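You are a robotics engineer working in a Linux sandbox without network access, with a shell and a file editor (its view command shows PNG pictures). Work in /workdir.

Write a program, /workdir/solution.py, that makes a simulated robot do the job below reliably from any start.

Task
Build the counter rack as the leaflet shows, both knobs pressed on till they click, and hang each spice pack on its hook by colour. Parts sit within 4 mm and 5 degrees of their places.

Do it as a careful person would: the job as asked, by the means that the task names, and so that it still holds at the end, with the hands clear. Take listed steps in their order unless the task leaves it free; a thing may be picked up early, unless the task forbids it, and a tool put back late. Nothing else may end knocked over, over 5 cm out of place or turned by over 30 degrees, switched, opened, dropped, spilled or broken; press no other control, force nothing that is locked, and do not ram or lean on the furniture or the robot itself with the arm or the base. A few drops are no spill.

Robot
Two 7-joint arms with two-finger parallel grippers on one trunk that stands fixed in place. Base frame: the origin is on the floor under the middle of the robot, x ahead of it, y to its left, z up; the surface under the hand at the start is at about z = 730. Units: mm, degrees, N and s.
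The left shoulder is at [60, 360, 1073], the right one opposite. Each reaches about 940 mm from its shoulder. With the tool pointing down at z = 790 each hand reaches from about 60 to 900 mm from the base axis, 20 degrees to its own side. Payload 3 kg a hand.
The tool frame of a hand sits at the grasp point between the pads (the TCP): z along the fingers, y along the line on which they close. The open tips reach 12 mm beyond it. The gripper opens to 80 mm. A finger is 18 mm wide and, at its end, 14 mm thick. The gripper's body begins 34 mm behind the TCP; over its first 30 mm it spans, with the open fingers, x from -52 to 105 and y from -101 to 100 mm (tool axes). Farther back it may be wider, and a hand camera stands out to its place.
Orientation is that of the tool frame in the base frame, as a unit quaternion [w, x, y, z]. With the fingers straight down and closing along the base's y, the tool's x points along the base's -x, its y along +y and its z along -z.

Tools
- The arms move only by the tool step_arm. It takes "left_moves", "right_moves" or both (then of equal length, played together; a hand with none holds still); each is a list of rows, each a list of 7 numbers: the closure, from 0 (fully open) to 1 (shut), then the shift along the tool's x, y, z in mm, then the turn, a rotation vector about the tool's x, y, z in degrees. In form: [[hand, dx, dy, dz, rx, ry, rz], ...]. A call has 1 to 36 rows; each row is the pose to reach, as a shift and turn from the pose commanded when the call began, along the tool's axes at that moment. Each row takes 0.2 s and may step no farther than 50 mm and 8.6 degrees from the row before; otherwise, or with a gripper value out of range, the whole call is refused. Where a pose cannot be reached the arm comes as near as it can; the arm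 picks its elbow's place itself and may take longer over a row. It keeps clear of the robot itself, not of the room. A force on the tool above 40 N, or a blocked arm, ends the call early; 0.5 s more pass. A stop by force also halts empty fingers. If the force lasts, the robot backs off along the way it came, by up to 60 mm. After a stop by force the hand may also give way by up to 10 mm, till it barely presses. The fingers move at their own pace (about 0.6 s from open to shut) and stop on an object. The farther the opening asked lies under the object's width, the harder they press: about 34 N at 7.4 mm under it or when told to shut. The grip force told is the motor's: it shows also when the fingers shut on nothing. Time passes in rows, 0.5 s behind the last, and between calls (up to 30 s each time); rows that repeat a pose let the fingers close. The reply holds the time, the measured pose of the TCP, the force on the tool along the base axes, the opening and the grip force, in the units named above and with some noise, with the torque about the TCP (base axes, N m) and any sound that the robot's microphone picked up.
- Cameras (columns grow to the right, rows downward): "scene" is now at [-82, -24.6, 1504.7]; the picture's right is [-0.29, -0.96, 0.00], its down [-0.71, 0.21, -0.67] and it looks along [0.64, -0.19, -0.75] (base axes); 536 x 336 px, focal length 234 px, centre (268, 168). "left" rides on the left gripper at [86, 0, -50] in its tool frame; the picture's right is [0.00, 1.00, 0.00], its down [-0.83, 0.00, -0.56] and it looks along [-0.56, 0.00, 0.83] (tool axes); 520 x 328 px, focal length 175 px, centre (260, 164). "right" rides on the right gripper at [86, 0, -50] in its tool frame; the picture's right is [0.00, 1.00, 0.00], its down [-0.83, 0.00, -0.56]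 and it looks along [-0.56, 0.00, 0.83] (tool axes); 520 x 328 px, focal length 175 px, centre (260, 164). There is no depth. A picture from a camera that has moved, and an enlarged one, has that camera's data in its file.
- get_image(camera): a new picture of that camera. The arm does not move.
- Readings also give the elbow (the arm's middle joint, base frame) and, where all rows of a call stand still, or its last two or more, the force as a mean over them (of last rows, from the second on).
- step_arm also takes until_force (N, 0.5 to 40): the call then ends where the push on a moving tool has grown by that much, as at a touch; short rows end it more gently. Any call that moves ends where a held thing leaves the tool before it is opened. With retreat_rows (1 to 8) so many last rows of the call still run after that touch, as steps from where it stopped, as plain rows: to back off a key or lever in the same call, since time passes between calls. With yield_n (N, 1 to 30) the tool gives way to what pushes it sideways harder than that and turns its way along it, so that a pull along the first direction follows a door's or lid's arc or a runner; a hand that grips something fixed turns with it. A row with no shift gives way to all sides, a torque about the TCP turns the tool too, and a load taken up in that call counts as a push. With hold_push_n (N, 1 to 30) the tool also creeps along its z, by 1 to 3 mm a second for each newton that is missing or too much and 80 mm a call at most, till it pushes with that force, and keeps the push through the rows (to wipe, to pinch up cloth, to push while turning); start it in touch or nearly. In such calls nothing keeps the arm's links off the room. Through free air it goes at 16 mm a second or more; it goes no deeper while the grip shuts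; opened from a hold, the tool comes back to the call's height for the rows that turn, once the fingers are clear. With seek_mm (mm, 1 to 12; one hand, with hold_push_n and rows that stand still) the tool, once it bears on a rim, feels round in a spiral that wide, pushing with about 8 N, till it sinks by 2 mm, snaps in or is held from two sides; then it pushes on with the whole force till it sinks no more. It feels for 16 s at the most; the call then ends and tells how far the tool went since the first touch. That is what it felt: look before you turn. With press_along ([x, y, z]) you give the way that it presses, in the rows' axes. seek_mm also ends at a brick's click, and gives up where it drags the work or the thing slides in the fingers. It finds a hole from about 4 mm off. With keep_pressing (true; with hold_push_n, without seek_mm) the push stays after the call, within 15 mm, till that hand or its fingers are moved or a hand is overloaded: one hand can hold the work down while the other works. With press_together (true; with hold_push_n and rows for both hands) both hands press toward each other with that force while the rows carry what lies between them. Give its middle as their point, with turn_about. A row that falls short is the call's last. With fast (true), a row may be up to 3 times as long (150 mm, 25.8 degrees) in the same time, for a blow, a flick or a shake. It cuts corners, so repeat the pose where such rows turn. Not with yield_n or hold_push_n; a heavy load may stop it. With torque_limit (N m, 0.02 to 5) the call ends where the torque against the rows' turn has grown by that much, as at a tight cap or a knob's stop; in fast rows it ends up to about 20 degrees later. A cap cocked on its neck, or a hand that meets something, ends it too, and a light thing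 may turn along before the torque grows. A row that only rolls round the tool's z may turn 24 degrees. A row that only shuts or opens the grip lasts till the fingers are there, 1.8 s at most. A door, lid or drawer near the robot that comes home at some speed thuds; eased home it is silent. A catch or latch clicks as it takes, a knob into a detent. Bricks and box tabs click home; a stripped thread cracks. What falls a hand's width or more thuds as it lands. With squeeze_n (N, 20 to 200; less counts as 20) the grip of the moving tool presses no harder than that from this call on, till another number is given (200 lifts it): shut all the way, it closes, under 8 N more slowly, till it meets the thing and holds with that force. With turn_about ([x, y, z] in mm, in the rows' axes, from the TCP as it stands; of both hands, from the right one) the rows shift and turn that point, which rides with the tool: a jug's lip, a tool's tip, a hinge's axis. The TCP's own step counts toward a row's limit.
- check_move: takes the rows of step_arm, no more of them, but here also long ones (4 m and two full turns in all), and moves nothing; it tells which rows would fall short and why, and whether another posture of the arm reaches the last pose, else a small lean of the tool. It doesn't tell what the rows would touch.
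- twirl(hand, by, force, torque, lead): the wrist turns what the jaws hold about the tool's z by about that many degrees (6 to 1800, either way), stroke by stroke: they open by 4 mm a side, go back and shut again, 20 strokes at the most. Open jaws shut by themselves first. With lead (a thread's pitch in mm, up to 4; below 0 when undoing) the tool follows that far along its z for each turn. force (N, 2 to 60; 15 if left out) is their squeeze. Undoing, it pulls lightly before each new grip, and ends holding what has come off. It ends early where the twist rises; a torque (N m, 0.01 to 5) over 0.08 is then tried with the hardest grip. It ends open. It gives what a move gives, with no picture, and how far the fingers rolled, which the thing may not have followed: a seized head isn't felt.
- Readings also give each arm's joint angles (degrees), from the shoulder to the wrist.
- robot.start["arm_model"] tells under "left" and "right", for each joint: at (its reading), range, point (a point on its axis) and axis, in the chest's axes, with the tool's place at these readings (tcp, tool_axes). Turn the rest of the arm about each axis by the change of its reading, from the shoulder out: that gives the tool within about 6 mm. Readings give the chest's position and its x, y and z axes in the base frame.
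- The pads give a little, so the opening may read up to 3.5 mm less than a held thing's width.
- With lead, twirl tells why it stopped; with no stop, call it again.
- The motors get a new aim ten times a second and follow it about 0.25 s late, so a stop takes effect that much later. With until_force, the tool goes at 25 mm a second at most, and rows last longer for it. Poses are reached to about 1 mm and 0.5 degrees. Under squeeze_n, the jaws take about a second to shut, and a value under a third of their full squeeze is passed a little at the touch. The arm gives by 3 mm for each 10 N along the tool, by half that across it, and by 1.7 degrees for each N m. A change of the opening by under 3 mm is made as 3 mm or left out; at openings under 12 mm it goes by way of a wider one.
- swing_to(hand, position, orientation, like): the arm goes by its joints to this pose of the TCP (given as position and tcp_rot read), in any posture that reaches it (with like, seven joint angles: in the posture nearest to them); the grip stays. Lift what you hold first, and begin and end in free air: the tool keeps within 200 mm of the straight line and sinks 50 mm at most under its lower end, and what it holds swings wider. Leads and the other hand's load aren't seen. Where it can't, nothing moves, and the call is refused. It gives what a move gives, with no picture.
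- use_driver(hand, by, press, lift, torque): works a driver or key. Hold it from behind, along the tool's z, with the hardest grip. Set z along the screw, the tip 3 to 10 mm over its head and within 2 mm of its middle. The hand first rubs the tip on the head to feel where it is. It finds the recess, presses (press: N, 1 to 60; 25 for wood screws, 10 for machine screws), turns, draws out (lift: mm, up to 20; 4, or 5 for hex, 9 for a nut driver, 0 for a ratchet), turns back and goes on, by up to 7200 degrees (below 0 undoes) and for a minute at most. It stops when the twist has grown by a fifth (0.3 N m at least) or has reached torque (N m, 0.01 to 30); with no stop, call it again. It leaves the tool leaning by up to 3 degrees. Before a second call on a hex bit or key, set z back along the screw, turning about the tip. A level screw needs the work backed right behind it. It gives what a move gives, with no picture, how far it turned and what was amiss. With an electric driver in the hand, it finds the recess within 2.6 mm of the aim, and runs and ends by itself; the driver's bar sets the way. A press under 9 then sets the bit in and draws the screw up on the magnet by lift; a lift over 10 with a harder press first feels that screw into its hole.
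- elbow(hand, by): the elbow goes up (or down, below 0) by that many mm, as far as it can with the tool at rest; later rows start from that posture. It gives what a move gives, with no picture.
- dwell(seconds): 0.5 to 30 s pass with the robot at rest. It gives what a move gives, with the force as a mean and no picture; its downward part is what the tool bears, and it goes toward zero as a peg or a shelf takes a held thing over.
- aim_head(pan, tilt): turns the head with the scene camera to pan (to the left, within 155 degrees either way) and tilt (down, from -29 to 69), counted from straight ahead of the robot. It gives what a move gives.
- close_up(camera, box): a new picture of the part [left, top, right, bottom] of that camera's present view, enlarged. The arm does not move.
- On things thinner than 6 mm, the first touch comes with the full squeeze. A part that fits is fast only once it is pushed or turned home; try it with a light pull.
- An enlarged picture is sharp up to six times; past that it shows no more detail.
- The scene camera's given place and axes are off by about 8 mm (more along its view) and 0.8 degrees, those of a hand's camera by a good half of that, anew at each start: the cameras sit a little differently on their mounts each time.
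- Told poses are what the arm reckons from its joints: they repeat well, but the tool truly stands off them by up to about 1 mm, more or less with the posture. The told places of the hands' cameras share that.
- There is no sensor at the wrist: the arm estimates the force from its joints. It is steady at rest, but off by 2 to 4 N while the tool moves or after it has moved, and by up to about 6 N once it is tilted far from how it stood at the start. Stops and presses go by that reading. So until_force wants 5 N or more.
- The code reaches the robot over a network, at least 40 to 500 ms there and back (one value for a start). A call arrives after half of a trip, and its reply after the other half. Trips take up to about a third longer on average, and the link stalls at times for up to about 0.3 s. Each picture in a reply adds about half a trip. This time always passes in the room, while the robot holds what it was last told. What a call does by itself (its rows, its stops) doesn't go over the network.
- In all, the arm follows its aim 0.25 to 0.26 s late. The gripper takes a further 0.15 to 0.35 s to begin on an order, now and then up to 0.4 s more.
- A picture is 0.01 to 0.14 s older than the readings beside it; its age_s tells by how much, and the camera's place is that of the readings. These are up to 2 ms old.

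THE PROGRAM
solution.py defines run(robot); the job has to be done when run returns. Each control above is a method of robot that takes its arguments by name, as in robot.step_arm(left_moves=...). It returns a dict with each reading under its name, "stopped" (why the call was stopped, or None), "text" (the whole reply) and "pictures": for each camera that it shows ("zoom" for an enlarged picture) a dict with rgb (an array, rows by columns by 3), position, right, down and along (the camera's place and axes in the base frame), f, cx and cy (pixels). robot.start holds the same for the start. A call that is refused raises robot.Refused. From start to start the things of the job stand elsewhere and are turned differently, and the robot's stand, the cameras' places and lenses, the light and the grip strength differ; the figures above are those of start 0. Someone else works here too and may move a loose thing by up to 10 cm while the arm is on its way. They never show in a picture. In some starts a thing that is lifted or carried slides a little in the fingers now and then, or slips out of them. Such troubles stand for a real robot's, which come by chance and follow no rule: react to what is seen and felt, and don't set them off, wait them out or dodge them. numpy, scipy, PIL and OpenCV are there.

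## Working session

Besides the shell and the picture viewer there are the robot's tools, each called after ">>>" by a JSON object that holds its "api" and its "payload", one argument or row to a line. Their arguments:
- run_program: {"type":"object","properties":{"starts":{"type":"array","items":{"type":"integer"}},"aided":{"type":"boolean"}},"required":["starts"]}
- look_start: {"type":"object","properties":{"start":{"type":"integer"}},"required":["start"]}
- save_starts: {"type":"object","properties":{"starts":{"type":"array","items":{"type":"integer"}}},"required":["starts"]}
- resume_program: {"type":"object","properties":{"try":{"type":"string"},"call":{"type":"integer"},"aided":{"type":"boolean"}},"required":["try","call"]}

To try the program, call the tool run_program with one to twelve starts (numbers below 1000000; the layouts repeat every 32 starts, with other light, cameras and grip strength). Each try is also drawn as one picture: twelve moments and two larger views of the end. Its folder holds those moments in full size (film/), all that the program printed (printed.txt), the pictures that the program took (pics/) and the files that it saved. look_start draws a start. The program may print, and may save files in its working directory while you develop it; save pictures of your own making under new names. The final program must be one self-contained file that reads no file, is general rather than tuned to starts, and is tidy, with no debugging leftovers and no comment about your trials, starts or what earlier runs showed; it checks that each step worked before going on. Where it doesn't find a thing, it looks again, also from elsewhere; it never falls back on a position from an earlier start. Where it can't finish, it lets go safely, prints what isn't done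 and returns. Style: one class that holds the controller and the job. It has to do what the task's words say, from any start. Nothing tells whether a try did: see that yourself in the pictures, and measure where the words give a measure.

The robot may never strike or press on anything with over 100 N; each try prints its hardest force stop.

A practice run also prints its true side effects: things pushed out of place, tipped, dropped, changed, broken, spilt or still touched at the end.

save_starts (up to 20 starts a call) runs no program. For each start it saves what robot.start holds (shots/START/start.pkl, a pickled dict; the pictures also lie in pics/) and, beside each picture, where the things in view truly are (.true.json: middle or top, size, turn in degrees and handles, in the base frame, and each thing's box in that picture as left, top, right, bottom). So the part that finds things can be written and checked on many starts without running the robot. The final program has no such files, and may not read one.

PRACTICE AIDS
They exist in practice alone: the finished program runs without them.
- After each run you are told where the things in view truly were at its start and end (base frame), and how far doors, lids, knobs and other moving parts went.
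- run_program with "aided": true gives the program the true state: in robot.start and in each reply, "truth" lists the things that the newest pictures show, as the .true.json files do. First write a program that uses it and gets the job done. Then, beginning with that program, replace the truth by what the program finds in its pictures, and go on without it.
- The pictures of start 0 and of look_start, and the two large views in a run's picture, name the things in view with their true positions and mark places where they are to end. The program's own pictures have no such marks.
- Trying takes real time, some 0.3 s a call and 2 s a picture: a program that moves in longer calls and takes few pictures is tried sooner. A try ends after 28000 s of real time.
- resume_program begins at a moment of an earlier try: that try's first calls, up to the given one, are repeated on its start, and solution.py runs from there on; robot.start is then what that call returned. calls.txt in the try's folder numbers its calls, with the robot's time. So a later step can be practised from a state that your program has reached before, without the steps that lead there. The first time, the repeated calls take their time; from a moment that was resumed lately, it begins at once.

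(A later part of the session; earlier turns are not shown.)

```bash
cd /workdir && cat src/e_kit.py src/f_plan.py
```

```text
# ---------------------------------------------------------------- the kit

SIDES = (1, -1)
HOOK_HOLES = (96, 32, -32, -96)
PACK_COLOURS = ('green', 'yellow', 'red', 'blue')
POST_HOLDERS = [(72.5, 215 * s) for s in SIDES]
PACK_HOLDERS = list(product((-87.5, 2.5), (-240, -328)))
HOOK_HOLDERS = [(7.5, 225), (7.5, 280), (-77.5, 280), (-77.5, 335)]
SIGN_HOLDER = 107.5

BOARD = shape([('plain', block(118, 333, 0, 3))]
              + [('wood', block(36, 36, 0, 26, x, y)) for x, y in POST_HOLDERS]
              + [('wood', block(24, 62, 0, 36, x, y)) for x, y in PACK_HOLDERS]
              + [('wood', block(21, 21, 0, 16, x, y)) for x, y in HOOK_HOLDERS]
              + [('wood', block(24, 8, 0, 8, -153, 65 * s)) for s in SIDES]
              + [('wood', block(10, 14, 0, 12, SIGN_HOLDER, 70 * s)) for s in SIDES])

# Behind the board the leaflet leans on its stand, and higher up there is a wall shelf.
OFF_LIMITS = np.r_[skin(solid('white', np.r_[block(0, 500, 0, 0, 140, -10), block(10, 500, 262, 262, 310, -10)]), 10),
                   skin(solid('wood', box((0, 300), (-600, 600), (660, 760))), 30)]

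ACROSS_X, ACROSS_Y, ACROSS_Z = spin(z=90), np.eye(4), spin(x=90)


def grips(points, closing, width, backs, cost=0, firm=True):
    """Tool poses in a part's frame, all round the closing line, with the TCP by `backs` short of the points."""
    return [Bag(tool=pose(point, closing) @ spin(y=pitch) @ spin(z=flip) @ shift(z=-back),
                width=width, cost=cost + 2 * (back - backs[0]), firm=firm)
            for point, pitch, flip, back in product(points, range(0, 360, 15), (0, 180), backs)]


def rolls(point, axis, step):
    return [about(point, spin(**{axis: a})) for a in range(0, 360, step)]


def kind_of(model, symmetry=360, lies=(), twins=(), holders=(), holds=(), way_in=(), play=1.0, push=8, bearing=0):
    """A kind of part.

    symmetry: the turn about its z that leaves it the same; lies: how it may rest other than upright;
    twins: moves after which its colours look much the same; way_in: its offsets from its place, from
    just clear of the rack on; play: how well it has to be aimed; push: the force that seats it.
    """
    return Bag(shape=model, symmetry=symmetry, lies=np.array([np.eye(4), np.eye(4), *lies]), twins=twins[1:],
               holders=holders, grips=holds, way_in=np.array(way_in, float), play=play, push=push, bearing=bearing)


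FOOT = kind_of(shape([('red', block(105, 320, 0, 16))]
                     + [('black', lathe((14, 16), (14, 46), x=27.5, y=140 * s)) for s in SIDES]),
               twins=rolls((0, 0, 0), 'z', 180))

POST = kind_of(shape([('wood', lathe((7, 0), (7, 160))), ('wood', lathe((4, 160), (4, 183), (1.4, 187)))]),
               symmetry=1, lies=[spin(y=90), spin(y=85), spin(y=95)], twins=rolls((0, 0, 93), 'y', 180),
               holders=POST_HOLDERS, way_in=[(0, 0, 47), (0, 0, 0)], push=10,
               holds=grips([(0, 0, 157)], ACROSS_Y, 14, [0])
               + grips([(0, 0, 145), (0, 0, 115), (0, 0, 85)], ACROSS_Y, 14, [4, 7, 10, 13], cost=8))

RAIL = kind_of(shape([('red', block(28, 312, -16, 0))]
                     + [('black', np.array([(9 + leaf * x, 64 * s + y, z) for y in (-8, 8)
                                            for x, z in ((1.7, 0), (5, 0), (1.7, 10), (6.3, 18.3))]))
                        for s, leaf in product(SIDES, SIDES)],
                     [(ring(4.65, z, 0, 140 * s), way * UP) for s in SIDES for z, way in ((0, 1), (-16, -1))]
                     + [(ring(6.22, 0, -5, y, corners=4), UP) for y in HOOK_HOLES]),
               lies=[spin(y=a) for a in (0, 25, -25, 90, -90, 180)],
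               twins=[spin(z=a) @ roll for a in (0, 180) for roll in rolls((0, 0, -8), 'y', 30)],
               way_in=[(0, 0, 33), (0, 0, 0)], push=10,
               holds=grips([(0, 0, -8)], ACROSS_X, 28, [5.5, 8])
               + grips([(0, 30, -8), (0, -30, -8)], ACROSS_X, 28, [5.5, 8], cost=25)
               + grips([(0, 100, -8), (0, -100, -8)], ACROSS_X, 28, [5.5], cost=60, firm=False)
               + grips([(0, 0, -8)], ACROSS_Z, 16, [4, 10], cost=30))

KNOB = kind_of(shape([('black', lathe((10, 0), (10, 17.8), (8.8, 19)))], [(ring(4.4, 0), -UP)]),
               symmetry=1, lies=[spin(y=90), spin(y=180)], way_in=[(0, 0, 14), (0, 0, 0)], push=26,
               twins=rolls((0, 0, 9.5), 'y', 90) + rolls((0, 0, 9.5), 'x', 90)[1::2],
               holds=grips([(0, 0, 9.5)], ACROSS_Y, 20, [5.5, 8]))

HOOK = kind_of(shape([('white', rounded(block(11.6, 13.6, 1.2, 13.8), 1.2)),
                      ('white', rounded(block(6.4, 6.4, -13.2, 2), 0.8)),
                      ('white', rounded(box((-45.5, -4), (-1, 1), (6.2, 8.2)), 1)),
                      ('white', rounded(np.r_[block(0, 2, 6.2, 8.2, -45), block(0, 2, 8.7, 10.7, -54.3)], 1))]),
               lies=[spin(y=-22), spin(y=-22), spin(x=90), spin(x=-90), spin(x=180), spin(y=90)],
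               twins=rolls((0, 0, 7), 'x', 45), way_in=[(0, 0, 17), (0, 0, 0)], play=0.35, push=6,
               holds=grips([(0, 0, 7.5)], ACROSS_Y, 16, [7, 10])
               + grips([(-3.5, 0, 7.5)], ACROSS_Y, 16, [7, 10], cost=10)
               + grips([(0, 0, 7.2)], ACROSS_X, 14, [15.6], cost=40)
               + grips([(-22, 0, 7), (-36, 0, 7)], ACROSS_Y, 4, [3, 6], cost=50, firm=False)
               + grips([(-22, 0, 7), (-36, 0, 7)], ACROSS_Z, 4, [3, 6], cost=50, firm=False))

PACKS = [kind_of(shape([(colour, block(2.4, 56, 91, 125)), ('film', np.r_[block(5.2, 52, 0, 91), block(10, 42, 5, 86)])],
                       [(ring(5.9, 1.2 * s, 112.5)[:, ::-1], np.array([s, 0, 0])) for s in SIDES]),
                 symmetry=180, lies=[spin(y=90), spin(y=90), spin(y=45), spin(x=90)], holders=PACK_HOLDERS,
                 way_in=[(-34, 0, 6.4), (-26, 0, 6.2), (-17, 0, 3.9), (0, 0, 3), (0, 0, 0.6)], push=0, bearing=116.3,
                 holds=grips([(0, 19, 122.5), (0, -19, 122.5)], ACROSS_X, 2.4, [0])
                 + grips([(0, 0, 75), (0, 0, 45)], ACROSS_Y, 52, [8, 12, 15], cost=40))
         for colour in PACK_COLOURS]

SIGN = kind_of(shape([('green', block(2, 200, 45, 55)), ('cream', block(2, 200, 0, 45))]),
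               symmetry=180, lies=[spin(y=45), spin(y=90)], twins=rolls((0, 0, 50), 'y', 15),
               holders=[(SIGN_HOLDER, 0)], way_in=[(0, 0, 24), (0, 0, 0)], push=10,
               holds=grips([(0, 0, 49)], ACROSS_X, 2, [0, 5])
               + grips([(0, y, 49) for y in (-85, -35, 35, 85)], ACROSS_X, 2, [0, 5], cost=25))


def leaflet(foot):
    """The places in the leaflet's order. Each has its `seat` on the first of its `bases`, by which it is aimed at."""
    def place(name, kind, seat, *bases):
        return Bag(name=name, kind=kind, seat=np.array(seat, float), bases=bases, part=None)

    ground = Bag(part=foot)
    ends = ('left', 'right')
    posts = [place(f'{end} post', POST, (27.5, 140 * s, 4), ground) for end, s in zip(ends, SIDES)]
    rail = place('rail', RAIL, (27.5, 0, 180), ground, *posts)
    knobs = [place(f'{end} knob', KNOB, (0, 0, 177), post, rail) for end, post in zip(ends, posts)]
    hooks = [place(f'hook {k + 1}', HOOK, (-5, y, 0), rail) for k, y in enumerate(HOOK_HOLES)]
    packs = [place(f'{colour} pack', kind, (-28, 0, 7.2), hook, rail)
             for colour, kind, hook in zip(PACK_COLOURS, PACKS, hooks)]
    return [*posts, rail, *knobs, *hooks, *packs, place('sign', SIGN, (9, 0, 0), rail)]


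# ---------------------------------------------------------------- room for the hand

DETOUR = 200


def line(start, goal, pace):
    """Poses along the straight way to the goal."""
    distance, twist = gap(start, goal)
    count = int(np.ceil(max(distance / pace, twist / min(8, pace)) - 1e-3))
    six = np.r_[apply(inverse(start), goal[:3, 3]), turn_of(inverse(start) @ goal)]
    return [start @ nudge(six * k / count) for k in range(1, count + 1)]


def arc(arm, start, goal, roll, pace):
    """Poses along a way round the shoulder to the goal, on which the last joint turns the tool by about `roll`."""
    ends = []
    for end in (start, goal):
        away, (lean, yaw) = end[:3, 3] - arm.points[0], lean_and_yaw(end)
        ends.append(np.r_[length(away[:2]), away[2], bearing(away), yaw, lean])
    change = ends[1] - ends[0]
    change[3] = change[2] + roll + wrap(change[3] - change[2] - roll)
    distance = length(np.r_[change[:2], np.radians(change[2]) * max(ends[0][0], ends[1][0])])
    count = int(max(distance / pace, (abs(change[3]) + length(change[4:])) / 8)) + 1
    steps = ends[0] + np.outer(np.arange(1, count + 1) / count, change)
    return [pose(arm.points[0] + turn((0, 0, heading)) @ (radius, 0, height), spin(*lean) @ spin(z=yaw) @ DOWN)
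            for radius, height, heading, yaw, *lean in steps]


def station(mount, spot, yaw, pitch, height):
    """The tool pose from which the hand's camera, at this height over the spot, sees it clear of the fingers."""
    tool = spin(z=yaw) @ spin(y=pitch) @ DOWN
    camera = tool @ mount @ spin(x=-7)
    return pose(spot + camera[:3, 2] * height / camera[2, 2] - camera[:3, 3], tool)


def hand_boxes(opening):
    """The lower and upper corners of boxes round the hand, in the tool's frame: fingers, palm, the rest."""
    fingers = [[(-x, s * (opening / 2 + inner), top), (x, s * (opening / 2 + outer), tip)] for s in SIDES
               for x, inner, outer, top, tip in ((9, 0, 15, -7, 12), (10, 5, 21, -16, -7), (11, 10, 27, -36, -16))]
    palm = [[(-19, -101, -64), (19, 101, -34)], [(-32, -104, -104), (32, 104, -64)]]
    plug = [[(-53, -20, -90), (-25, 20, -42)]]
    camera = [[(70, -22, -85), (106, 22, -47)], [(20, -10, -100), (80, 10, -60)]]
    wrist = [[(-55, -55, -300), (55, 55, -100)], [(-90, -90, -265), (90, 90, -150)]]
    return np.sort(np.array(fingers + palm + plug + camera + wrist, float), axis=1)


def room(tool, opening, points, floor):
    """How far the hand stays from the points and from the floor, counted up to 25 mm."""
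    low, high = hand_boxes(opening).transpose(1, 0, 2)
    local = apply(inverse(tool), points[points @ tool[:3, 2] < tool[:3, 3] @ tool[:3, 2] + 37])
    local = np.float32(local[np.maximum(np.abs(local[:, 0]), np.abs(local[:, 1])) < 130].T.copy())
    beside = np.maximum(np.float32(low)[..., None] - local, local - np.float32(high)[..., None]).max(1)
    above = tool[2, 3] + np.minimum(low * tool[2, :3], high * tool[2, :3]).sum(1) - floor
    gaps = np.minimum(beside.min(1, initial=99), above)
    return min(25, gaps[:6].min(), (gaps[6:].min() - 1) * 0.6)


def tilt(tool):
    return angle(tool[:3, 2], -UP)


def lowest(model, place):
    return apply(place, model.corners)[:, 2].min()


def nearest(kind, place, other):
    """Of the poses that the part's symmetry makes equal to `place`, the one most like the other."""
    R = place[:3, :3].T @ other[:3, :3]
    return place @ spin(z=round(bearing([R[0, 0] + R[1, 1], R[1, 0] - R[0, 1]]) / kind.symmetry) * kind.symmetry)


def equals(kind, place):
    """Poses that the part's symmetry makes equal to `place`; a round part's first has its y level."""
    if kind.symmetry == 1:
        place = place @ spin(z=bearing(place[2, :2]))
    return np.array([place @ spin(z=a) for a in range(0, 360, max(kind.symmetry, 15))])


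def standoff(kind, grip):
    """How far the open hand has to draw back to be clear of the part."""
    points = apply(inverse(grip), kind.shape.cloud)
    return 24 - points[np.abs(points[:, 0]) < 14, 2].min(initial=0)


def strain(arm, tool):
    """How awkward a pose is for an arm; infinite where it is out of reach."""
    joints = posture(arm, tool)
    if joints is None:
        return np.inf
    margins = np.minimum(joints - arm.low, arm.high - joints)
    return (12 - margins).clip(0).sum() * 2 + max(0, 60 - joints[3]) + 0.04 * np.ptp([margins[6], 166])


def access(arm, kind, tool, grip, space):
    """The cost of coming to and leaving this tool pose with open fingers, and the best opening for it."""
    best = np.inf, None
    for k, spare in enumerate((18, 10, 6)):
        opening = np.clip(grip.width + spare, 13, 80)
        clear = room(tool, opening, space.points, space.floor)
        if clear > 0.3 and 40 / (1 + clear) + 5 * k < best[0]:
            best = 40 / (1 + clear) + 5 * k, opening
    if best[1] is None or room(tool, grip.width, space.points, space.floor) < 0:
        return np.inf, None
    back = tool @ shift(z=-standoff(kind, grip.tool))
    way = [shift(z=rise) @ back for rise in np.arange(0, max(40, space.floor + 230 - back[2, 3]), 35)]
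    clear = min(room(step, best[1], space.points, -np.inf) for step in [tool, tool @ shift(z=-12), *way])
    if clear < 0.3:
        return np.inf, None
    return best[0] + 80 / (1 + clear) + max(strain(arm, tool), strain(arm, shift(z=50) @ back)), best[1]


def cheapest(options, surcharge, margin):
    """The option that costs about the least with its surcharge, which is slow to work out."""
    best = Bag(cost=np.inf)
    for option in sorted(options, key=lambda option: option.cost):
        if option.cost + margin > best.cost:
            break
        option = Bag(**vars(option))
        option.cost += surcharge(option)
        if option.cost < best.cost:
            best = option
    return best


def best_end(arm, kind, grip, choices, space):
    """The best of the tool poses at which to take or to leave a part, with the fingers' opening for it."""
    def surcharge(choice):
        cost, choice.opening = access(arm, kind, choice.tool, grip, space)
        return cost

    return cheapest(choices, surcharge, 11)


def takings(kind, places, grip):
    """Tool poses that come at a part from above. A tool rolled nearer to level rights the part as it closes."""
    choices = []
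    for tool in places @ grip.tool:
        if tool[2, 2] < -0.55 and abs(tool[2, 1]) < (0.1 if kind.symmetry == 1 else 0.72):
            roll = 90 - angle(tool[:3, 1], UP)
            for eased in np.unique(np.minimum([0, 12, 24], abs(roll)) // 4 * 4):
                level = tool @ about((0, 0, 6), spin(x=np.sign(roll) * eased))
                choices.append(Bag(tool=level, cost=1.2 * eased + tilt(level) ** 2 / 70))
    return choices if choices and room(grip.tool, grip.width + 4, kind.shape.cloud, -np.inf) > 1 else []


def seatings(kind, seat):
    """Gives the function that lists the tool poses at which a grip has the part in its seat."""
    places = equals(kind, seat)

    def endings(arm, grip):
        lean = tilt(seat @ grip.tool)
        return [Bag(tool=tool, cost=lean ** 2 / 35) for tool in places @ grip.tool] if grip.firm and lean < 95 else []

    return endings


def restings(kind, space, board, main):
    """Gives the function that lists tool poses for laying a part down: upright, in the open, in the main arm's reach."""
    spots = apply(board, box((-175, -145, -115), range(-160, 400, 40), [0]))
    openness = space.tree.query(spots + 15 * UP)[0].clip(0, 80) + space.tree.query(spots + 170 * UP)[0] / 2

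    def endings(arm, grip):
        reach = [np.abs(length((spots - each.points[0])[:, :2]) - 510).clip(130) for each in (arm, main)]
        costs = (sum(reach) / 2 - openness) / 3
        choices = []
        for (cost, lean), yaw in product(leans(kind, grip, space.floor), range(0, 360, 45)):
            tool = spin(z=yaw) @ lean
            marks = apply(tool @ inverse(grip.tool), kind.shape.marks)
            moves = (spots - (marks.min(0) + marks.max(0)) / 2) * [1, 1, 0]
            marks = marks + moves[:, None]
            fits = apply(inverse(board), marks)[..., 0].min(1) > -212
            fits &= space.tree.query(marks, distance_upper_bound=15)[0].min(1) > 14
            choices += [Bag(tool=pose(moves[k]) @ tool, cost=cost + costs[k] - costs.min())
                        for k in np.argsort(costs + 999 * ~fits)[:3] if fits[k]]
        return choices

    return endings


def leans(kind, grip, floor):
    """The best leans and heights of the tool for setting a part down: the more upright and the less dropped the better."""
    low, high = hand_boxes(min(80, grip.width + 10)).transpose(1, 0, 2)
    options = []
    for pitch, roll in product(range(-52, 53, 4), (-40, -20, -10, 0, 10, 20, 40)):
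        tool = DOWN @ spin(x=roll) @ spin(y=pitch)
        place = tool @ inverse(grip.tool)
        touching = floor - lowest(kind.shape, place)
        clear = floor - (np.minimum(low * tool[2, :3], high * tool[2, :3]).sum(1) - np.repeat([1.5, 4], [6, 7])).min()
        cost = 2 * angle(place[:3, 2], UP) + 3 * max(0, clear - touching) + tilt(tool) ** 2 / 90
        options.append((cost, shift(z=max(touching, clear)) @ tool))
    return sorted(options, key=lambda option: option[0])[:4:3]


def handling(part, arms, main, space, endings):
    """The best hand and grip for a part, with the tool poses at which to take it and to give it up."""
    kind, places, options = part.kind, equals(part.kind, part.pose), []
    for grip in kind.grips:
        takes = takings(kind, places, grip)
        options += [Bag(part=part, hand=hand, grip=grip, takes=takes,
                        cost=grip.cost + min(take.cost for take in takes) + 90 * (hand != main)) for hand in arms if takes]

    def surcharge(option):
        arm = arms[option.hand]
        option.take = best_end(arm, kind, option.grip, option.takes, space)
        if option.take.cost == np.inf:
            return np.inf
        option.give = best_end(arm, kind, option.grip, endings(arm, option.grip), space)
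        return option.take.cost - min(take.cost for take in option.takes) + option.give.cost

    return cheapest(options, surcharge, 24)
```

```bash
cd /workdir && sed -n 1,290p src/g_job.py
```

```text
# ---------------------------------------------------------------- the robot at work

class RackBuilder:
    """The controller and the job. A step that goes wrong raises RuntimeError and is begun again."""

    def __init__(self, robot):
        self.robot, self.reply = robot, robot.start
        self.dice = np.random.default_rng(1)
        self.arms = {hand: arm_from(robot.start, hand) for hand in ('right', 'left')}
        self.mounts = {hand: inverse(arm.tool) @ camera_in(robot.start['pictures'][hand])
                       for hand, arm in self.arms.items()}
        self.tints = {}
        self.hand = self.main = 'right'
        self.opening = 80
        self.held = self.grip = None
        self.clicked = False
        self.foot = body(FOOT.shape, None)
        self.board = body(BOARD, shift(z=740))
        self.places = leaflet(self.foot)
        self.parts = [Bag(kind=place.kind, shape=place.kind.shape, pose=None, last=None, tries=0)
                      for place in self.places]

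    # ------------------------------------------------------------ what is where

    def tool(self):
        return tool_in(self.reply, self.hand)

    def width(self):
        return self.reply[self.hand + '_grip_width']

    def floor(self):
        return self.board.pose[2, 3]

    def known(self, *without):
        """The bodies whose poses are known, but for the given ones and the one in the hand."""
        if self.foot.pose is None:
            return []
        return [thing for thing in (self.board, self.foot, *self.parts)
                if thing.pose is not None and not among(thing, (self.held, *without))]

    def space(self, *without):
        """What the hand and its load have to keep off."""
        points = np.vstack([apply(self.board.pose, OFF_LIMITS)]
                           + [apply(thing.pose, thing.shape.cloud) for thing in self.known(*without)])
        return Bag(points=points, tree=cKDTree(points), floor=self.floor())

    def zone(self, middle, radius):
        return Bag(middle=np.array(middle, float), radius=radius, floor=self.floor())

    def lose(self, part):
        part.last, part.pose = middle_of(part), None
        for place in self.places:
            if place.part is part:
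                place.part = None

    def seat(self, place, base=None, offset=0):
        """The pose of a part in its place, or by an offset short of it, with the place's base at the given pose."""
        base = place.bases[0].part.pose if base is None else base
        return pose(apply(base, place.seat + offset), self.foot.pose) @ shift(z=-place.kind.bearing)

    # ------------------------------------------------------------ moving

    def order(self, control, **arguments):
        """Makes one call, takes its readings and notices when the held part is gone."""
        self.reply = getattr(self.robot, control)(**arguments)
        self.clicked |= any(sound in self.reply['text'].partition('heard')[2] for sound in ('snap', 'click'))
        if self.held is not None:
            self.held.pose = self.tool() @ inverse(self.grip.tool)
            if self.width() < 0.8 or 'left the tool' in self.reply['text']:
                self.lose(self.held)
                self.held = None
                raise RuntimeError('the part slipped out of the fingers')

    def play(self, poses, **options):
        """Runs the tool through the poses; False where a force stopped it."""
        start = self.tool()
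        for first in range(0, len(poses), 21):
            steps = [inverse(start) @ goal for goal in poses[first:first + 21]]
            rows = np.array([[1 - self.opening / 80, *step[:3, 3], *turn_of(step)] for step in steps])
            self.order('step_arm', **{self.hand + '_moves': rows.tolist()}, **options)
            if self.reply['stopped']:
                return False
            start = start @ steps[-1]
        return True

    def slide(self, goal, pace=40, **options):
        return self.play(line(self.tool(), goal, pace) or [goal], **options)

    def settle(self, goal, within):
        """Goes straight to the goal and takes out what friction in the joints leaves of the way."""
        for _ in range(4):
            distance, twist = gap(self.tool(), goal)
            if distance < within and twist < 0.35:
                break
            if not self.slide(goal, 15):
                raise RuntimeError('the hand met something')

    def fingers(self, opening):
        self.opening = opening
        self.play([self.tool()])

    def travel(self, goal):
        """Goes up, across and down to the goal, no higher than the hand and its load need."""
        arm, start, space = self.arms[self.hand], self.tool(), self.space()
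        joints = posture(arm, goal)
        if joints is None:
            raise RuntimeError('a pose is out of reach')
        roll = arm.side * (self.reply[self.hand + '_joint angles'][6] - joints[6])
        pace, opening = (45, self.opening) if self.held is None else (32, self.grip.width)

        def clearance(tool):
            gaps = [room(tool, opening, space.points, space.floor)]
            if self.held is not None:
                load = apply(tool @ inverse(self.grip.tool), self.held.shape.cloud[::3])
                gaps += [load[:, 2].min() - space.floor, space.tree.query(load, distance_upper_bound=20)[0].min() - 7]
            return min(gaps)

        ways = []
        unseen = any(part.pose is None for part in self.parts)
        for height in np.arange(space.floor + (220 if unseen else 40), space.floor + 420, 20):
            if not ways or height > min(start[2, 3], goal[2, 3]):
                up, over = (shift(z=max(0, height - end[2, 3])) @ end for end in (start, goal))
                ways.append((min(clearance(tool) for tool in [up, *arc(arm, up, over, roll, 25)]), up, over))
                if ways[-1][0] > 11:
                    break
        _, up, over = max(ways, key=lambda way: way[0])
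        if not self.play(line(start, up, pace / 2) + arc(arm, up, over, roll, pace) + line(over, goal, 25)):
            raise RuntimeError('the hand met something')
        sag = chain(arm, joints)[1][3, 2] - self.reply[self.hand + '_elbow'][2]
        if sag > 30:
            self.order('elbow', hand=self.hand, by=float(sag))
        if max(gap(self.tool(), goal)) > 5 and not (self.slide(goal, 15) and max(gap(self.tool(), goal)) < 5):
            raise RuntimeError('the arm fell short')

    def rise(self, height):
        self.slide(shift(z=max(0, self.floor() + height - self.tool()[2, 3])) @ self.tool(), 30)

    def park(self):
        """Takes the hand out to its own side, out of the other's way and of the head's view."""
        arm = self.arms[self.hand]
        side = np.sign(arm.points[0, 1])
        goal = pose((290, 700 * side, self.floor() + 330), spin(z=55 * side) @ DOWN)
        if self.foot.pose is not None:
            return self.travel(goal)
        self.rise(310)
        x, y, z, w = Rotation.from_matrix(goal[:3, :3]).as_quat().tolist()
        self.order('swing_to', hand=self.hand, position=goal[:3, 3].tolist(), orientation=[w, x, y, z],
                   like=posture(arm, goal).tolist())

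    def use(self, hand):
        if hand != self.hand:
            self.fingers(80)
            self.park()
            self.hand = hand
        if hand not in self.tints:
            self.adopt(hand, self.look(self.zone(middle_of(self.foot), 170), 4, head=False))

    # ------------------------------------------------------------ looking

    def cover(self, camera):
        """The bodies of the robot that may hide things from this camera."""
        boxes = [box(*corners.T) for corners in hand_boxes(self.width())]
        if camera != 'scene':
            return [screen(boxes[:8], self.tool())]
        joints = [chain(arm, self.reply[hand + '_joint angles'])[1] for hand, arm in self.arms.items()]
        links = [rounded(points[ends], 85) for points in joints for ends in ([1, 3], [3, 5])]
        links += [rounded(points[1] - [0 * UP, 330 * UP], 85) for points in joints]
        return [screen(boxes, self.tool()), screen(links, np.eye(4))]

    def head_sees(self, points, share):
        return hidden(points, self.mounts['scene'][:3, 3], hulls_of(self.cover('scene'))).mean() < 1 - share

    def shoot(self, camera, points, most=6):
        """A view from this camera, enlarged as far as still shows the points."""
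        if camera == 'scene':
            where = self.mounts[camera], self.cover(camera), (1.2, 0.03)
        else:
            where = self.tool() @ self.mounts[camera], self.cover(camera), (0.7, 0.06)
        whole = view_of(self.robot.start['pictures'][camera], *where)
        pixels = project(whole, points)[0].clip(0, whole.size)
        half = whole.size / 2 / np.clip((whole.size / (np.ptp(pixels, axis=0) + 1)).min(), 1, most)
        middle = np.clip((pixels.min(0) + pixels.max(0)) / 2, half, whole.size - half)
        reply = self.robot.close_up(camera=camera, box=np.r_[middle - half, middle + half].round(2).tolist())
        view = view_of(reply['pictures']['zoom'], *where)
        view.camera, view.paints = camera, paints_in(view, self.tints.get(camera, USUAL_TINT))
        return view

    def look(self, zone, count=3, head=True):
        """So many views of a zone, from sides as unlike as may be; one is the head's if the arm lets it see."""
        arm, hulls, space, views = self.arms[self.hand], hulls_of(self.known()), self.space(), []
        rim = np.vstack([ring(zone.radius, 0), ring(zone.radius * 0.7, min(zone.radius, 120))]) + zone.middle
        rim = np.vstack([rim, zone.middle - UP * min(zone.radius, zone.middle[2] - zone.floor)])
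        height = max(165, zone.floor + 350 - zone.middle[2])
        stations = [station(self.mounts[self.hand], zone.middle, yaw + self.dice.uniform(0, 30), pitch, height)
                    for yaw, pitch in product(range(0, 360, 30), (8, -6, -20))]
        stations = [Bag(tool=tool, joints=posture(arm, tool), eye=(tool @ self.mounts[self.hand])[:3, 3])
                    for tool in stations if room(tool, 80, space.points, space.floor) > 15]
        stations = [stand for stand in stations if stand.joints is not None]

        def merit(stand):
            way = unit(stand.eye - zone.middle)
            apart = min([42] + [angle(way, unit(view.pose[:3, 3] - zone.middle)) for view in views])
            blocked = hidden(zone.middle + zone.radius * way + ring(12, 0), stand.eye, hulls).mean()
            journey = np.abs(stand.joints - self.reply[self.hand + '_joint angles']).max()
            return apart - 0.3 * angle(way, UP) - 60 * blocked - 0.05 * journey

        while stations and len(views) < count:
            if head and self.head_sees((rim + zone.middle) / 2, 0.8):
                views.append(self.shoot('scene', rim))
                head = False
            else:
                stations.sort(key=merit)
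                self.travel(stations.pop().tool)
                views.append(self.shoot(self.hand, rim))
        return views

    def find_foot(self):
        """Finds the foot roughly with the head, which looks round if need be."""
        picture = self.robot.start['pictures']['scene']
        for pan in (0, -35, 35, -15, 15, None):
            self.mounts['scene'] = camera_in(picture)
            view = self.shoot('scene', box((200, 900), (-700, 700), [self.floor()]), most=1)
            for spot in red_patches(view, self.floor()):
                close, level = self.shoot('scene', ring(230, 0) + spot), np.array([1, 1, 0.1, 0, 0, 1])
                probes = [colour_probe(FOOT.shape, close, [])]
                places = pose(spot) @ nudges(self.dice.uniform(-90, 90, (8000, 6)) * level)
                place = winnow(FOOT, places, lambda tried, reach: misfit(tried, probes, 2 * reach), self.dice, level)[0]
                found = body(FOOT.shape, place)
                if fit([close], [found], [freedom([found], (20, 20, 20, 0.5, 0.5, 5))]) > 0.6:
                    eye, way = close.pose[:3, 3], found.pose[:3, 3] - close.pose[:3, 3]
                    place = pose(eye + way * (self.floor() - eye[2]) / way[2], spin(z=bearing(found.pose[:3, 0])))
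                    self.foot.pose = self.board.pose = place
                    return
            if pan is not None:
                self.order('aim_head', pan=pan, tilt=48)
                picture = self.robot.get_image(camera='scene')['pictures']['scene']
        raise RuntimeError('the foot is not to be seen')

    def measure_foot(self):
        """Measures the foot from all round and by a touch, and with it where the hand's camera really sits."""
        arm, space, views = self.arms[self.hand], self.space(), []
        side = -np.sign(arm.points[0, 1])
        for yaw, pitch, y in ((0, 0, -230), (-85, 15, -120), (-65, -14, 120), (0, 32, 120), (0, 0, 230),
                              (90, 28, 120), (150, 25, 0), (80, -14, -150)):
            spot = apply(self.foot.pose, (0, side * y, 20))
            tool = station(self.mounts[self.hand], spot, bearing(spot - arm.points[0]) + side * yaw, pitch, 310)
            if posture(arm, tool) is not None and room(tool, 80, space.points, space.floor) > 20:
                self.travel(tool)
                views.append(self.shoot(self.hand, apply(self.foot.pose, block(190, 400, 0, 50))))
        align([self.foot], self.foot.pose, (12, 12, 4, 0.01, 0.01, 1.5), views, [], self.dice, coarse=4)
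        self.calibrate(self.hand, views, [self.foot], freedom([self.foot], (20, 20, 20, 0.02, 0.02, 3)))
        self.board.pose = self.foot.pose
        self.foot.pose = shift(z=self.feel_foot()) @ self.foot.pose
        self.calibrate(self.hand, views, [self.foot], freedom([self.foot], (5, 5, 0.1, 0.02, 0.02, 1)))
        self.board.pose = self.foot.pose

    def feel_foot(self):
        """Touches the foot lightly; gives how much higher it is than it looked."""
        touching = self.foot.pose @ shift(z=16 + 12) @ DOWN
        self.opening = 30
        self.travel(shift(z=12) @ touching)
        missed = self.slide(shift(z=-9) @ touching, 1, until_force=7)
        higher = self.tool()[2, 3] - touching[2, 3]
        self.rise(100)
        return 0 if missed or abs(higher) > 5 else higher

    def calibrate(self, camera, views, things, *freedoms):
        """Corrects a camera's mount, and its views, so that the things appear where they are."""
        mount = freedom(views, (6, 0.6))
        if fit(views, things, [mount, *freedoms], self.known(self.board, *things), (12, 12, 8, 8, 5, 4, 3, 2)) < 0.65:
            raise RuntimeError(f'the {camera} camera does not show the foot where it should be')
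        self.remount(camera, views, mount.moved)
        self.tints[camera] = np.median([board_tint(view, self.foot.pose) for view in views], axis=0)

    def remount(self, camera, views, change):
        self.mounts[camera] = self.mounts[camera] @ change
        for view in views:
            view.pose = view.pose @ change

    def adopt(self, camera, views):
        """Calibrates a further camera on the foot and the board, once these are known."""
        ghost, eye = body(FOOT.shape, self.foot.pose), views[0].pose
        align([ghost], eye, (4, 4, 10, 0.7, 0.7, 0.7), views[:1], self.known(self.foot), self.dice, coarse=4)
        self.remount(camera, views, inverse(eye) @ self.foot.pose @ inverse(ghost.pose) @ eye)
        self.calibrate(camera, views, [self.foot, self.board])

    def survey(self, zone, wanted=None):
        """Looks a zone over: forgets the loose parts that have left their places in it and finds missing ones.

        A faint find of the wanted kind gets a closer look.
```

```bash
cd /workdir && sed -n 291,560p src/g_job.py
```

```text
        """
        views = self.look(zone)
        for part in self.loose_parts():
            if part.pose is not None and length((middle_of(part) - zone.middle)[:2]) < zone.radius - 30:
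                ghost = body(part.shape, part.pose)
                if fit(views, [ghost], [loose(ghost, (1, 1))], self.known(part), reaches=(3, 2)) < 0.4:
                    self.lose(part)
        absent = [] if views else [part.kind for part in self.parts]
        for part in sorted(self.parts, key=lambda part: -len(part.shape.cloud)):
            if part.pose is None and not among(part.kind, absent):
                hints = [self.board.pose @ shift(*holder) for holder in part.kind.holders]
                found = search(part.kind, views, self.known(), zone, self.dice, hints)
                if found.score > CLEAR:
                    part.pose, part.last = found.pose, None
                elif not (found.score > FAINT and part.kind is wanted and self.locate(part, found.pose)):
                    absent.append(part.kind)

    def survey_board(self):
        for y in (-270, 0, 290):
            if any(part.pose is None for part in self.parts):
                self.survey(self.zone(apply(self.board.pose, (-45, y, 20)), 230))

    def loose_parts(self):
        return [part for part in self.parts if not among(part, [place.part for place in self.places])]

    def seek(self, kind):
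        """The loose parts of a kind. Lost parts are sought where they were last, then all over the board."""
        def at_hand():
            return [part for part in self.loose_parts() if part.kind is kind and part.pose is not None]

        for part in self.parts:
            if part.pose is None and part.last is not None:
                self.survey(self.zone((*part.last[:2], self.floor() + 20), 130 + part.shape.radius / 2), part.kind)
                part.last = None
        if not at_hand():
            self.survey_board()
        for y, x in product((200, 400, 0, -200, -400), (-160, 50)):
            if not at_hand():
                self.survey(self.zone(apply(self.board.pose, (x, y, 20)), 160), kind)
        return at_hand()

    def locate(self, part, hint):
        """Takes a close look from three sides at where a part should be; True if it is there."""
        zone = self.zone(apply(hint, part.shape.middle), part.shape.radius + 25)
        views = self.look(zone)
        found = views and search(part.kind, views, self.known(part), zone, self.dice, [hint])
        if found and found.score > 0.45:
            part.pose, part.last = found.pose, None
            return True
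        return False

    def measure(self, part, place=None):
        """Fits a part, and what carries the place, as the hand and the head see them now.

        Gives the share of the part's outline that was found, and the pose of the place's base.
        """
        bases = [base.part for base in place.bases] if place else []
        mouth = apply(bases[0].pose, place.seat) if place else middle_of(part)
        points = np.vstack([apply(part.pose, part.shape.marks), mouth])
        views = [self.shoot(self.hand, rounded(points, 12), 2.6)]
        views[0].doubt = 0.01, 0.01
        if self.head_sees(points, 0.2):
            views.append(self.shoot('scene', rounded(points, 45)))
        if part is self.held:
            frame, doubt = self.tool() @ shift(z=4), (3, 0.7, 3, 0.6, 6, 0.6)
            caught_anew = abs(self.width() - self.grip.width) > 3
            slides = np.outer((18, 24, 30, 36) if caught_anew else (0, 7, 14), frame[:3, 1] * frame[2, 1] - UP)
            self.grip.width = self.width()
        else:
            frame, slides = pose(middle_of(part)), np.zeros((1, 3))
            doubt = 1.5, 1.5, 1.5 if place else 0.15, *[min(2.5, 100 / part.shape.radius)] * 3
        fits = [refit(part, slide, frame, doubt, bases, pose(mouth), views, self.known(part, *bases), self.dice)
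                for slide in slides]
        best = max(fits, key=lambda found: found.share - length(found.slide) / 350)
        part.pose = best.pose
        return best.share, best.base

    def offset(self, place):
        """How far the place's part is from where it belongs, in shares of what is allowed."""
        part = place.part
        share, base = self.measure(part, place)
        if share < 0.45:
            return np.inf
        seat = nearest(part.kind, self.seat(place, base), part.pose)
        distance, twist = gap(seat @ pose(part.shape.middle), part.pose @ pose(part.shape.middle))
        part.pose = self.seat(place) @ inverse(self.seat(place, base)) @ part.pose
        return max(distance / 4, twist / 5)

    # ------------------------------------------------------------ handling a part

    def plan(self, part, place):
        """The cheapest way to take a part into the place or, with no place, to lay it down for a better grip."""
        space = self.space(part)
        if place:
            endings = seatings(part.kind, self.seat(place))
        else:
            endings = restings(part.kind, space, self.board.pose, self.arms[self.main])
        space = Bag(points=space.points, floor=min(space.floor, lowest(part.shape, part.pose) + 1))
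        return handling(part, self.arms, self.main, space, endings)

    def take(self, plan):
        """Checks from just above that the part is still there, and grips it."""
        part, tool = plan.part, plan.take.tool
        on_part, back = inverse(part.pose) @ tool, shift(z=-standoff(part.kind, plan.grip.tool))
        self.use(plan.hand)
        self.opening = plan.take.opening
        self.travel(tool @ back)
        if self.measure(part)[0] < 0.5:
            self.lose(part)
            raise RuntimeError('the part is no longer where it was seen')
        tool = part.pose @ on_part
        self.settle(tool @ back, 1.2)
        self.slide(tool, 5, until_force=8)
        if gap(self.tool(), tool)[0] > 4:
            raise RuntimeError('the fingers met something on the way to the part')
        self.fingers(0)
        if not max(0.8, plan.grip.width - 4) < self.width() < plan.grip.width + 1.5:
            self.fingers(plan.take.opening)
            raise RuntimeError('the fingers did not close on the part as planned')
        self.held, self.grip = part, Bag(tool=plan.grip.tool, width=self.width())

    def release(self, opening):
        part, self.held = self.held, None
        self.fingers(opening)
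        self.slide(self.tool() @ shift(z=-standoff(part.kind, self.grip.tool)), 12)

    def lay_down(self, give):
        self.travel(shift(z=25) @ give.tool)
        self.slide(give.tool, 3, until_force=6)
        self.release(give.opening)

    def aim(self, place):
        """Measures how the held part sits in the fingers and where its place is; gives the tool's way in."""
        part = self.held
        for _ in range(3):
            share, base = self.measure(part, place)
            if share > 0.45:
                self.grip.tool = inverse(part.pose) @ self.tool()
                return [nearest(part.kind, self.seat(place, base, offset), part.pose) @ self.grip.tool
                        for offset in part.kind.way_in]
            self.slide(shift(-10, 0, 10) @ self.tool())
        raise RuntimeError('the part is not seen clearly in the fingers')

    def insert(self, place):
        """Brings the held part into its place, aiming anew wherever it catches."""
        kind = place.kind
        for attempt in range(5):
            for _ in range(4):
                way = self.aim(place)
                close = max(gap(self.tool(), way[0])) < 3
                self.settle(way[0], kind.play)
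                if close:
                    break
            if self.press(kind, way[-1], feel=attempt > 1) if kind.push else self.thread(way):
                return
            self.slide(way[0], 5)
        raise RuntimeError('the part does not go into its place')

    def press(self, kind, home, feel):
        """Lowers the held part till it bears; True if it is then home, and has clicked where it has to."""
        self.clicked = False
        if feel:
            self.play([self.tool()] * 3, hold_push_n=kind.push, seek_mm=3, press_along=(-self.tool()[2, :3]).tolist())
            home = shift(z=home[2, 3] - self.tool()[2, 3]) @ self.tool()
        self.slide(shift(z=-3 - 0.35 * kind.push) @ home, 2 if kind.way_in[0, 2] > 30 else 1.2, until_force=kind.push)
        return self.clicked if kind is KNOB else self.tool()[2, 3] - home[2, 3] < 4

    def thread(self, way):
        """Leads the held pack over the tip of its hook and along it."""
        return self.play([step for a, b in zip(way, way[1:]) for step in line(a, b, 3)], until_force=6)

    def recover(self):
        """After a mishap: lays down what is still in the hand and draws the hand back."""
        try:
            if self.held is not None:
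                kind, arm, space = self.held.kind, self.arms[self.hand], self.space()
                gives = restings(kind, space, self.board.pose, self.arms[self.main])(arm, self.grip)
                give = best_end(arm, kind, self.grip, gives, space)
                if give.cost < np.inf:
                    self.lay_down(give)
        except (RuntimeError, self.robot.Refused):
            self.slide(shift(z=30) @ self.tool(), 10)
        if self.held is None:
            self.slide(self.tool() @ shift(z=-30), 10)

    # ------------------------------------------------------------ the job

    def attempt(self, place):
        """One go at a place: fetches a part for it and puts it in, or lays it down better."""
        self.use(self.main)
        parts = self.seek(place.kind)
        if not parts:
            raise RuntimeError('its part is not to be found')
        part = min(parts, key=lambda part: length(middle_of(part) - self.seat(place)[:3, 3])
                   + 2 * angle(part.pose[:3, 2], UP) + 100 * part.tries)
        part.tries += 1
        if not self.locate(part, part.pose):
            self.lose(part)
            raise RuntimeError('its part is not where it was seen')
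        plan = self.plan(part, place)
        if plan.cost > DETOUR:
            detour = self.plan(part, None)
            if detour.cost + DETOUR / 2 < plan.cost:
                self.take(detour)
                return self.lay_down(detour.give)
        if plan.cost == np.inf:
            raise RuntimeError('the hand cannot get at its part')
        self.take(plan)
        hover = self.seat(place, offset=place.kind.way_in[0] + 20 * unit(place.kind.way_in[0]))
        self.travel(hover @ inverse(self.seat(place)) @ plan.give.tool)
        self.insert(place)
        self.release(plan.give.opening)
        place.part = part
        if self.offset(place) > 0.7:
            self.inspect(place)

    def inspect(self, place):
        """Looks at a placed part from several sides, and frees the place if the part is not right in it."""
        part = place.part
        if not self.locate(part, part.pose):
            self.lose(part)
            raise RuntimeError('its part is not where it was put')
        seat, middle = nearest(part.kind, self.seat(place), part.pose), pose(part.shape.middle)
        distance, twist = gap(seat @ middle, part.pose @ middle)
        if distance > 3.3 or twist > 4.3:
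            place.part = None
            raise RuntimeError('its part does not sit right')

    def persist(self, step, done, tries):
        """Repeats a step till it is done; gives the last trouble if it never is."""
        trouble = 'no good grip was reached'
        for _ in range(tries):
            if done():
                break
            try:
                if self.held is not None:
                    raise RuntimeError('a part could not be laid down')
                step()
            except (RuntimeError, self.robot.Refused) as mishap:
                trouble = str(mishap)
                self.recover()
        return None if done() else trouble

    def prepare(self):
        for self.hand in self.arms:
            self.park()
        self.find_foot()
        self.hand = self.main = min(self.arms, key=lambda hand: length(self.arms[hand].points[0] - middle_of(self.foot)))
        self.measure_foot()
        self.park()
        self.adopt('scene', [self.shoot('scene', apply(self.foot.pose, block(200, 380, 0, 50, y=y))) for y in (0, 220, -220)])

    def build(self):
        trouble = self.persist(self.prepare, lambda: 'scene' in self.tints, 3)
        for place in self.places:
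            trouble = trouble or self.persist(lambda: self.attempt(place), lambda: place.part is not None, 10)
        self.park()
        if trouble:
            print(f'Not done ({trouble}):', ', '.join(place.name for place in self.places if place.part is None))
        else:
            print('The rack is built and the packs hang on it.')


def run(robot):
    RackBuilder(robot).build()
```

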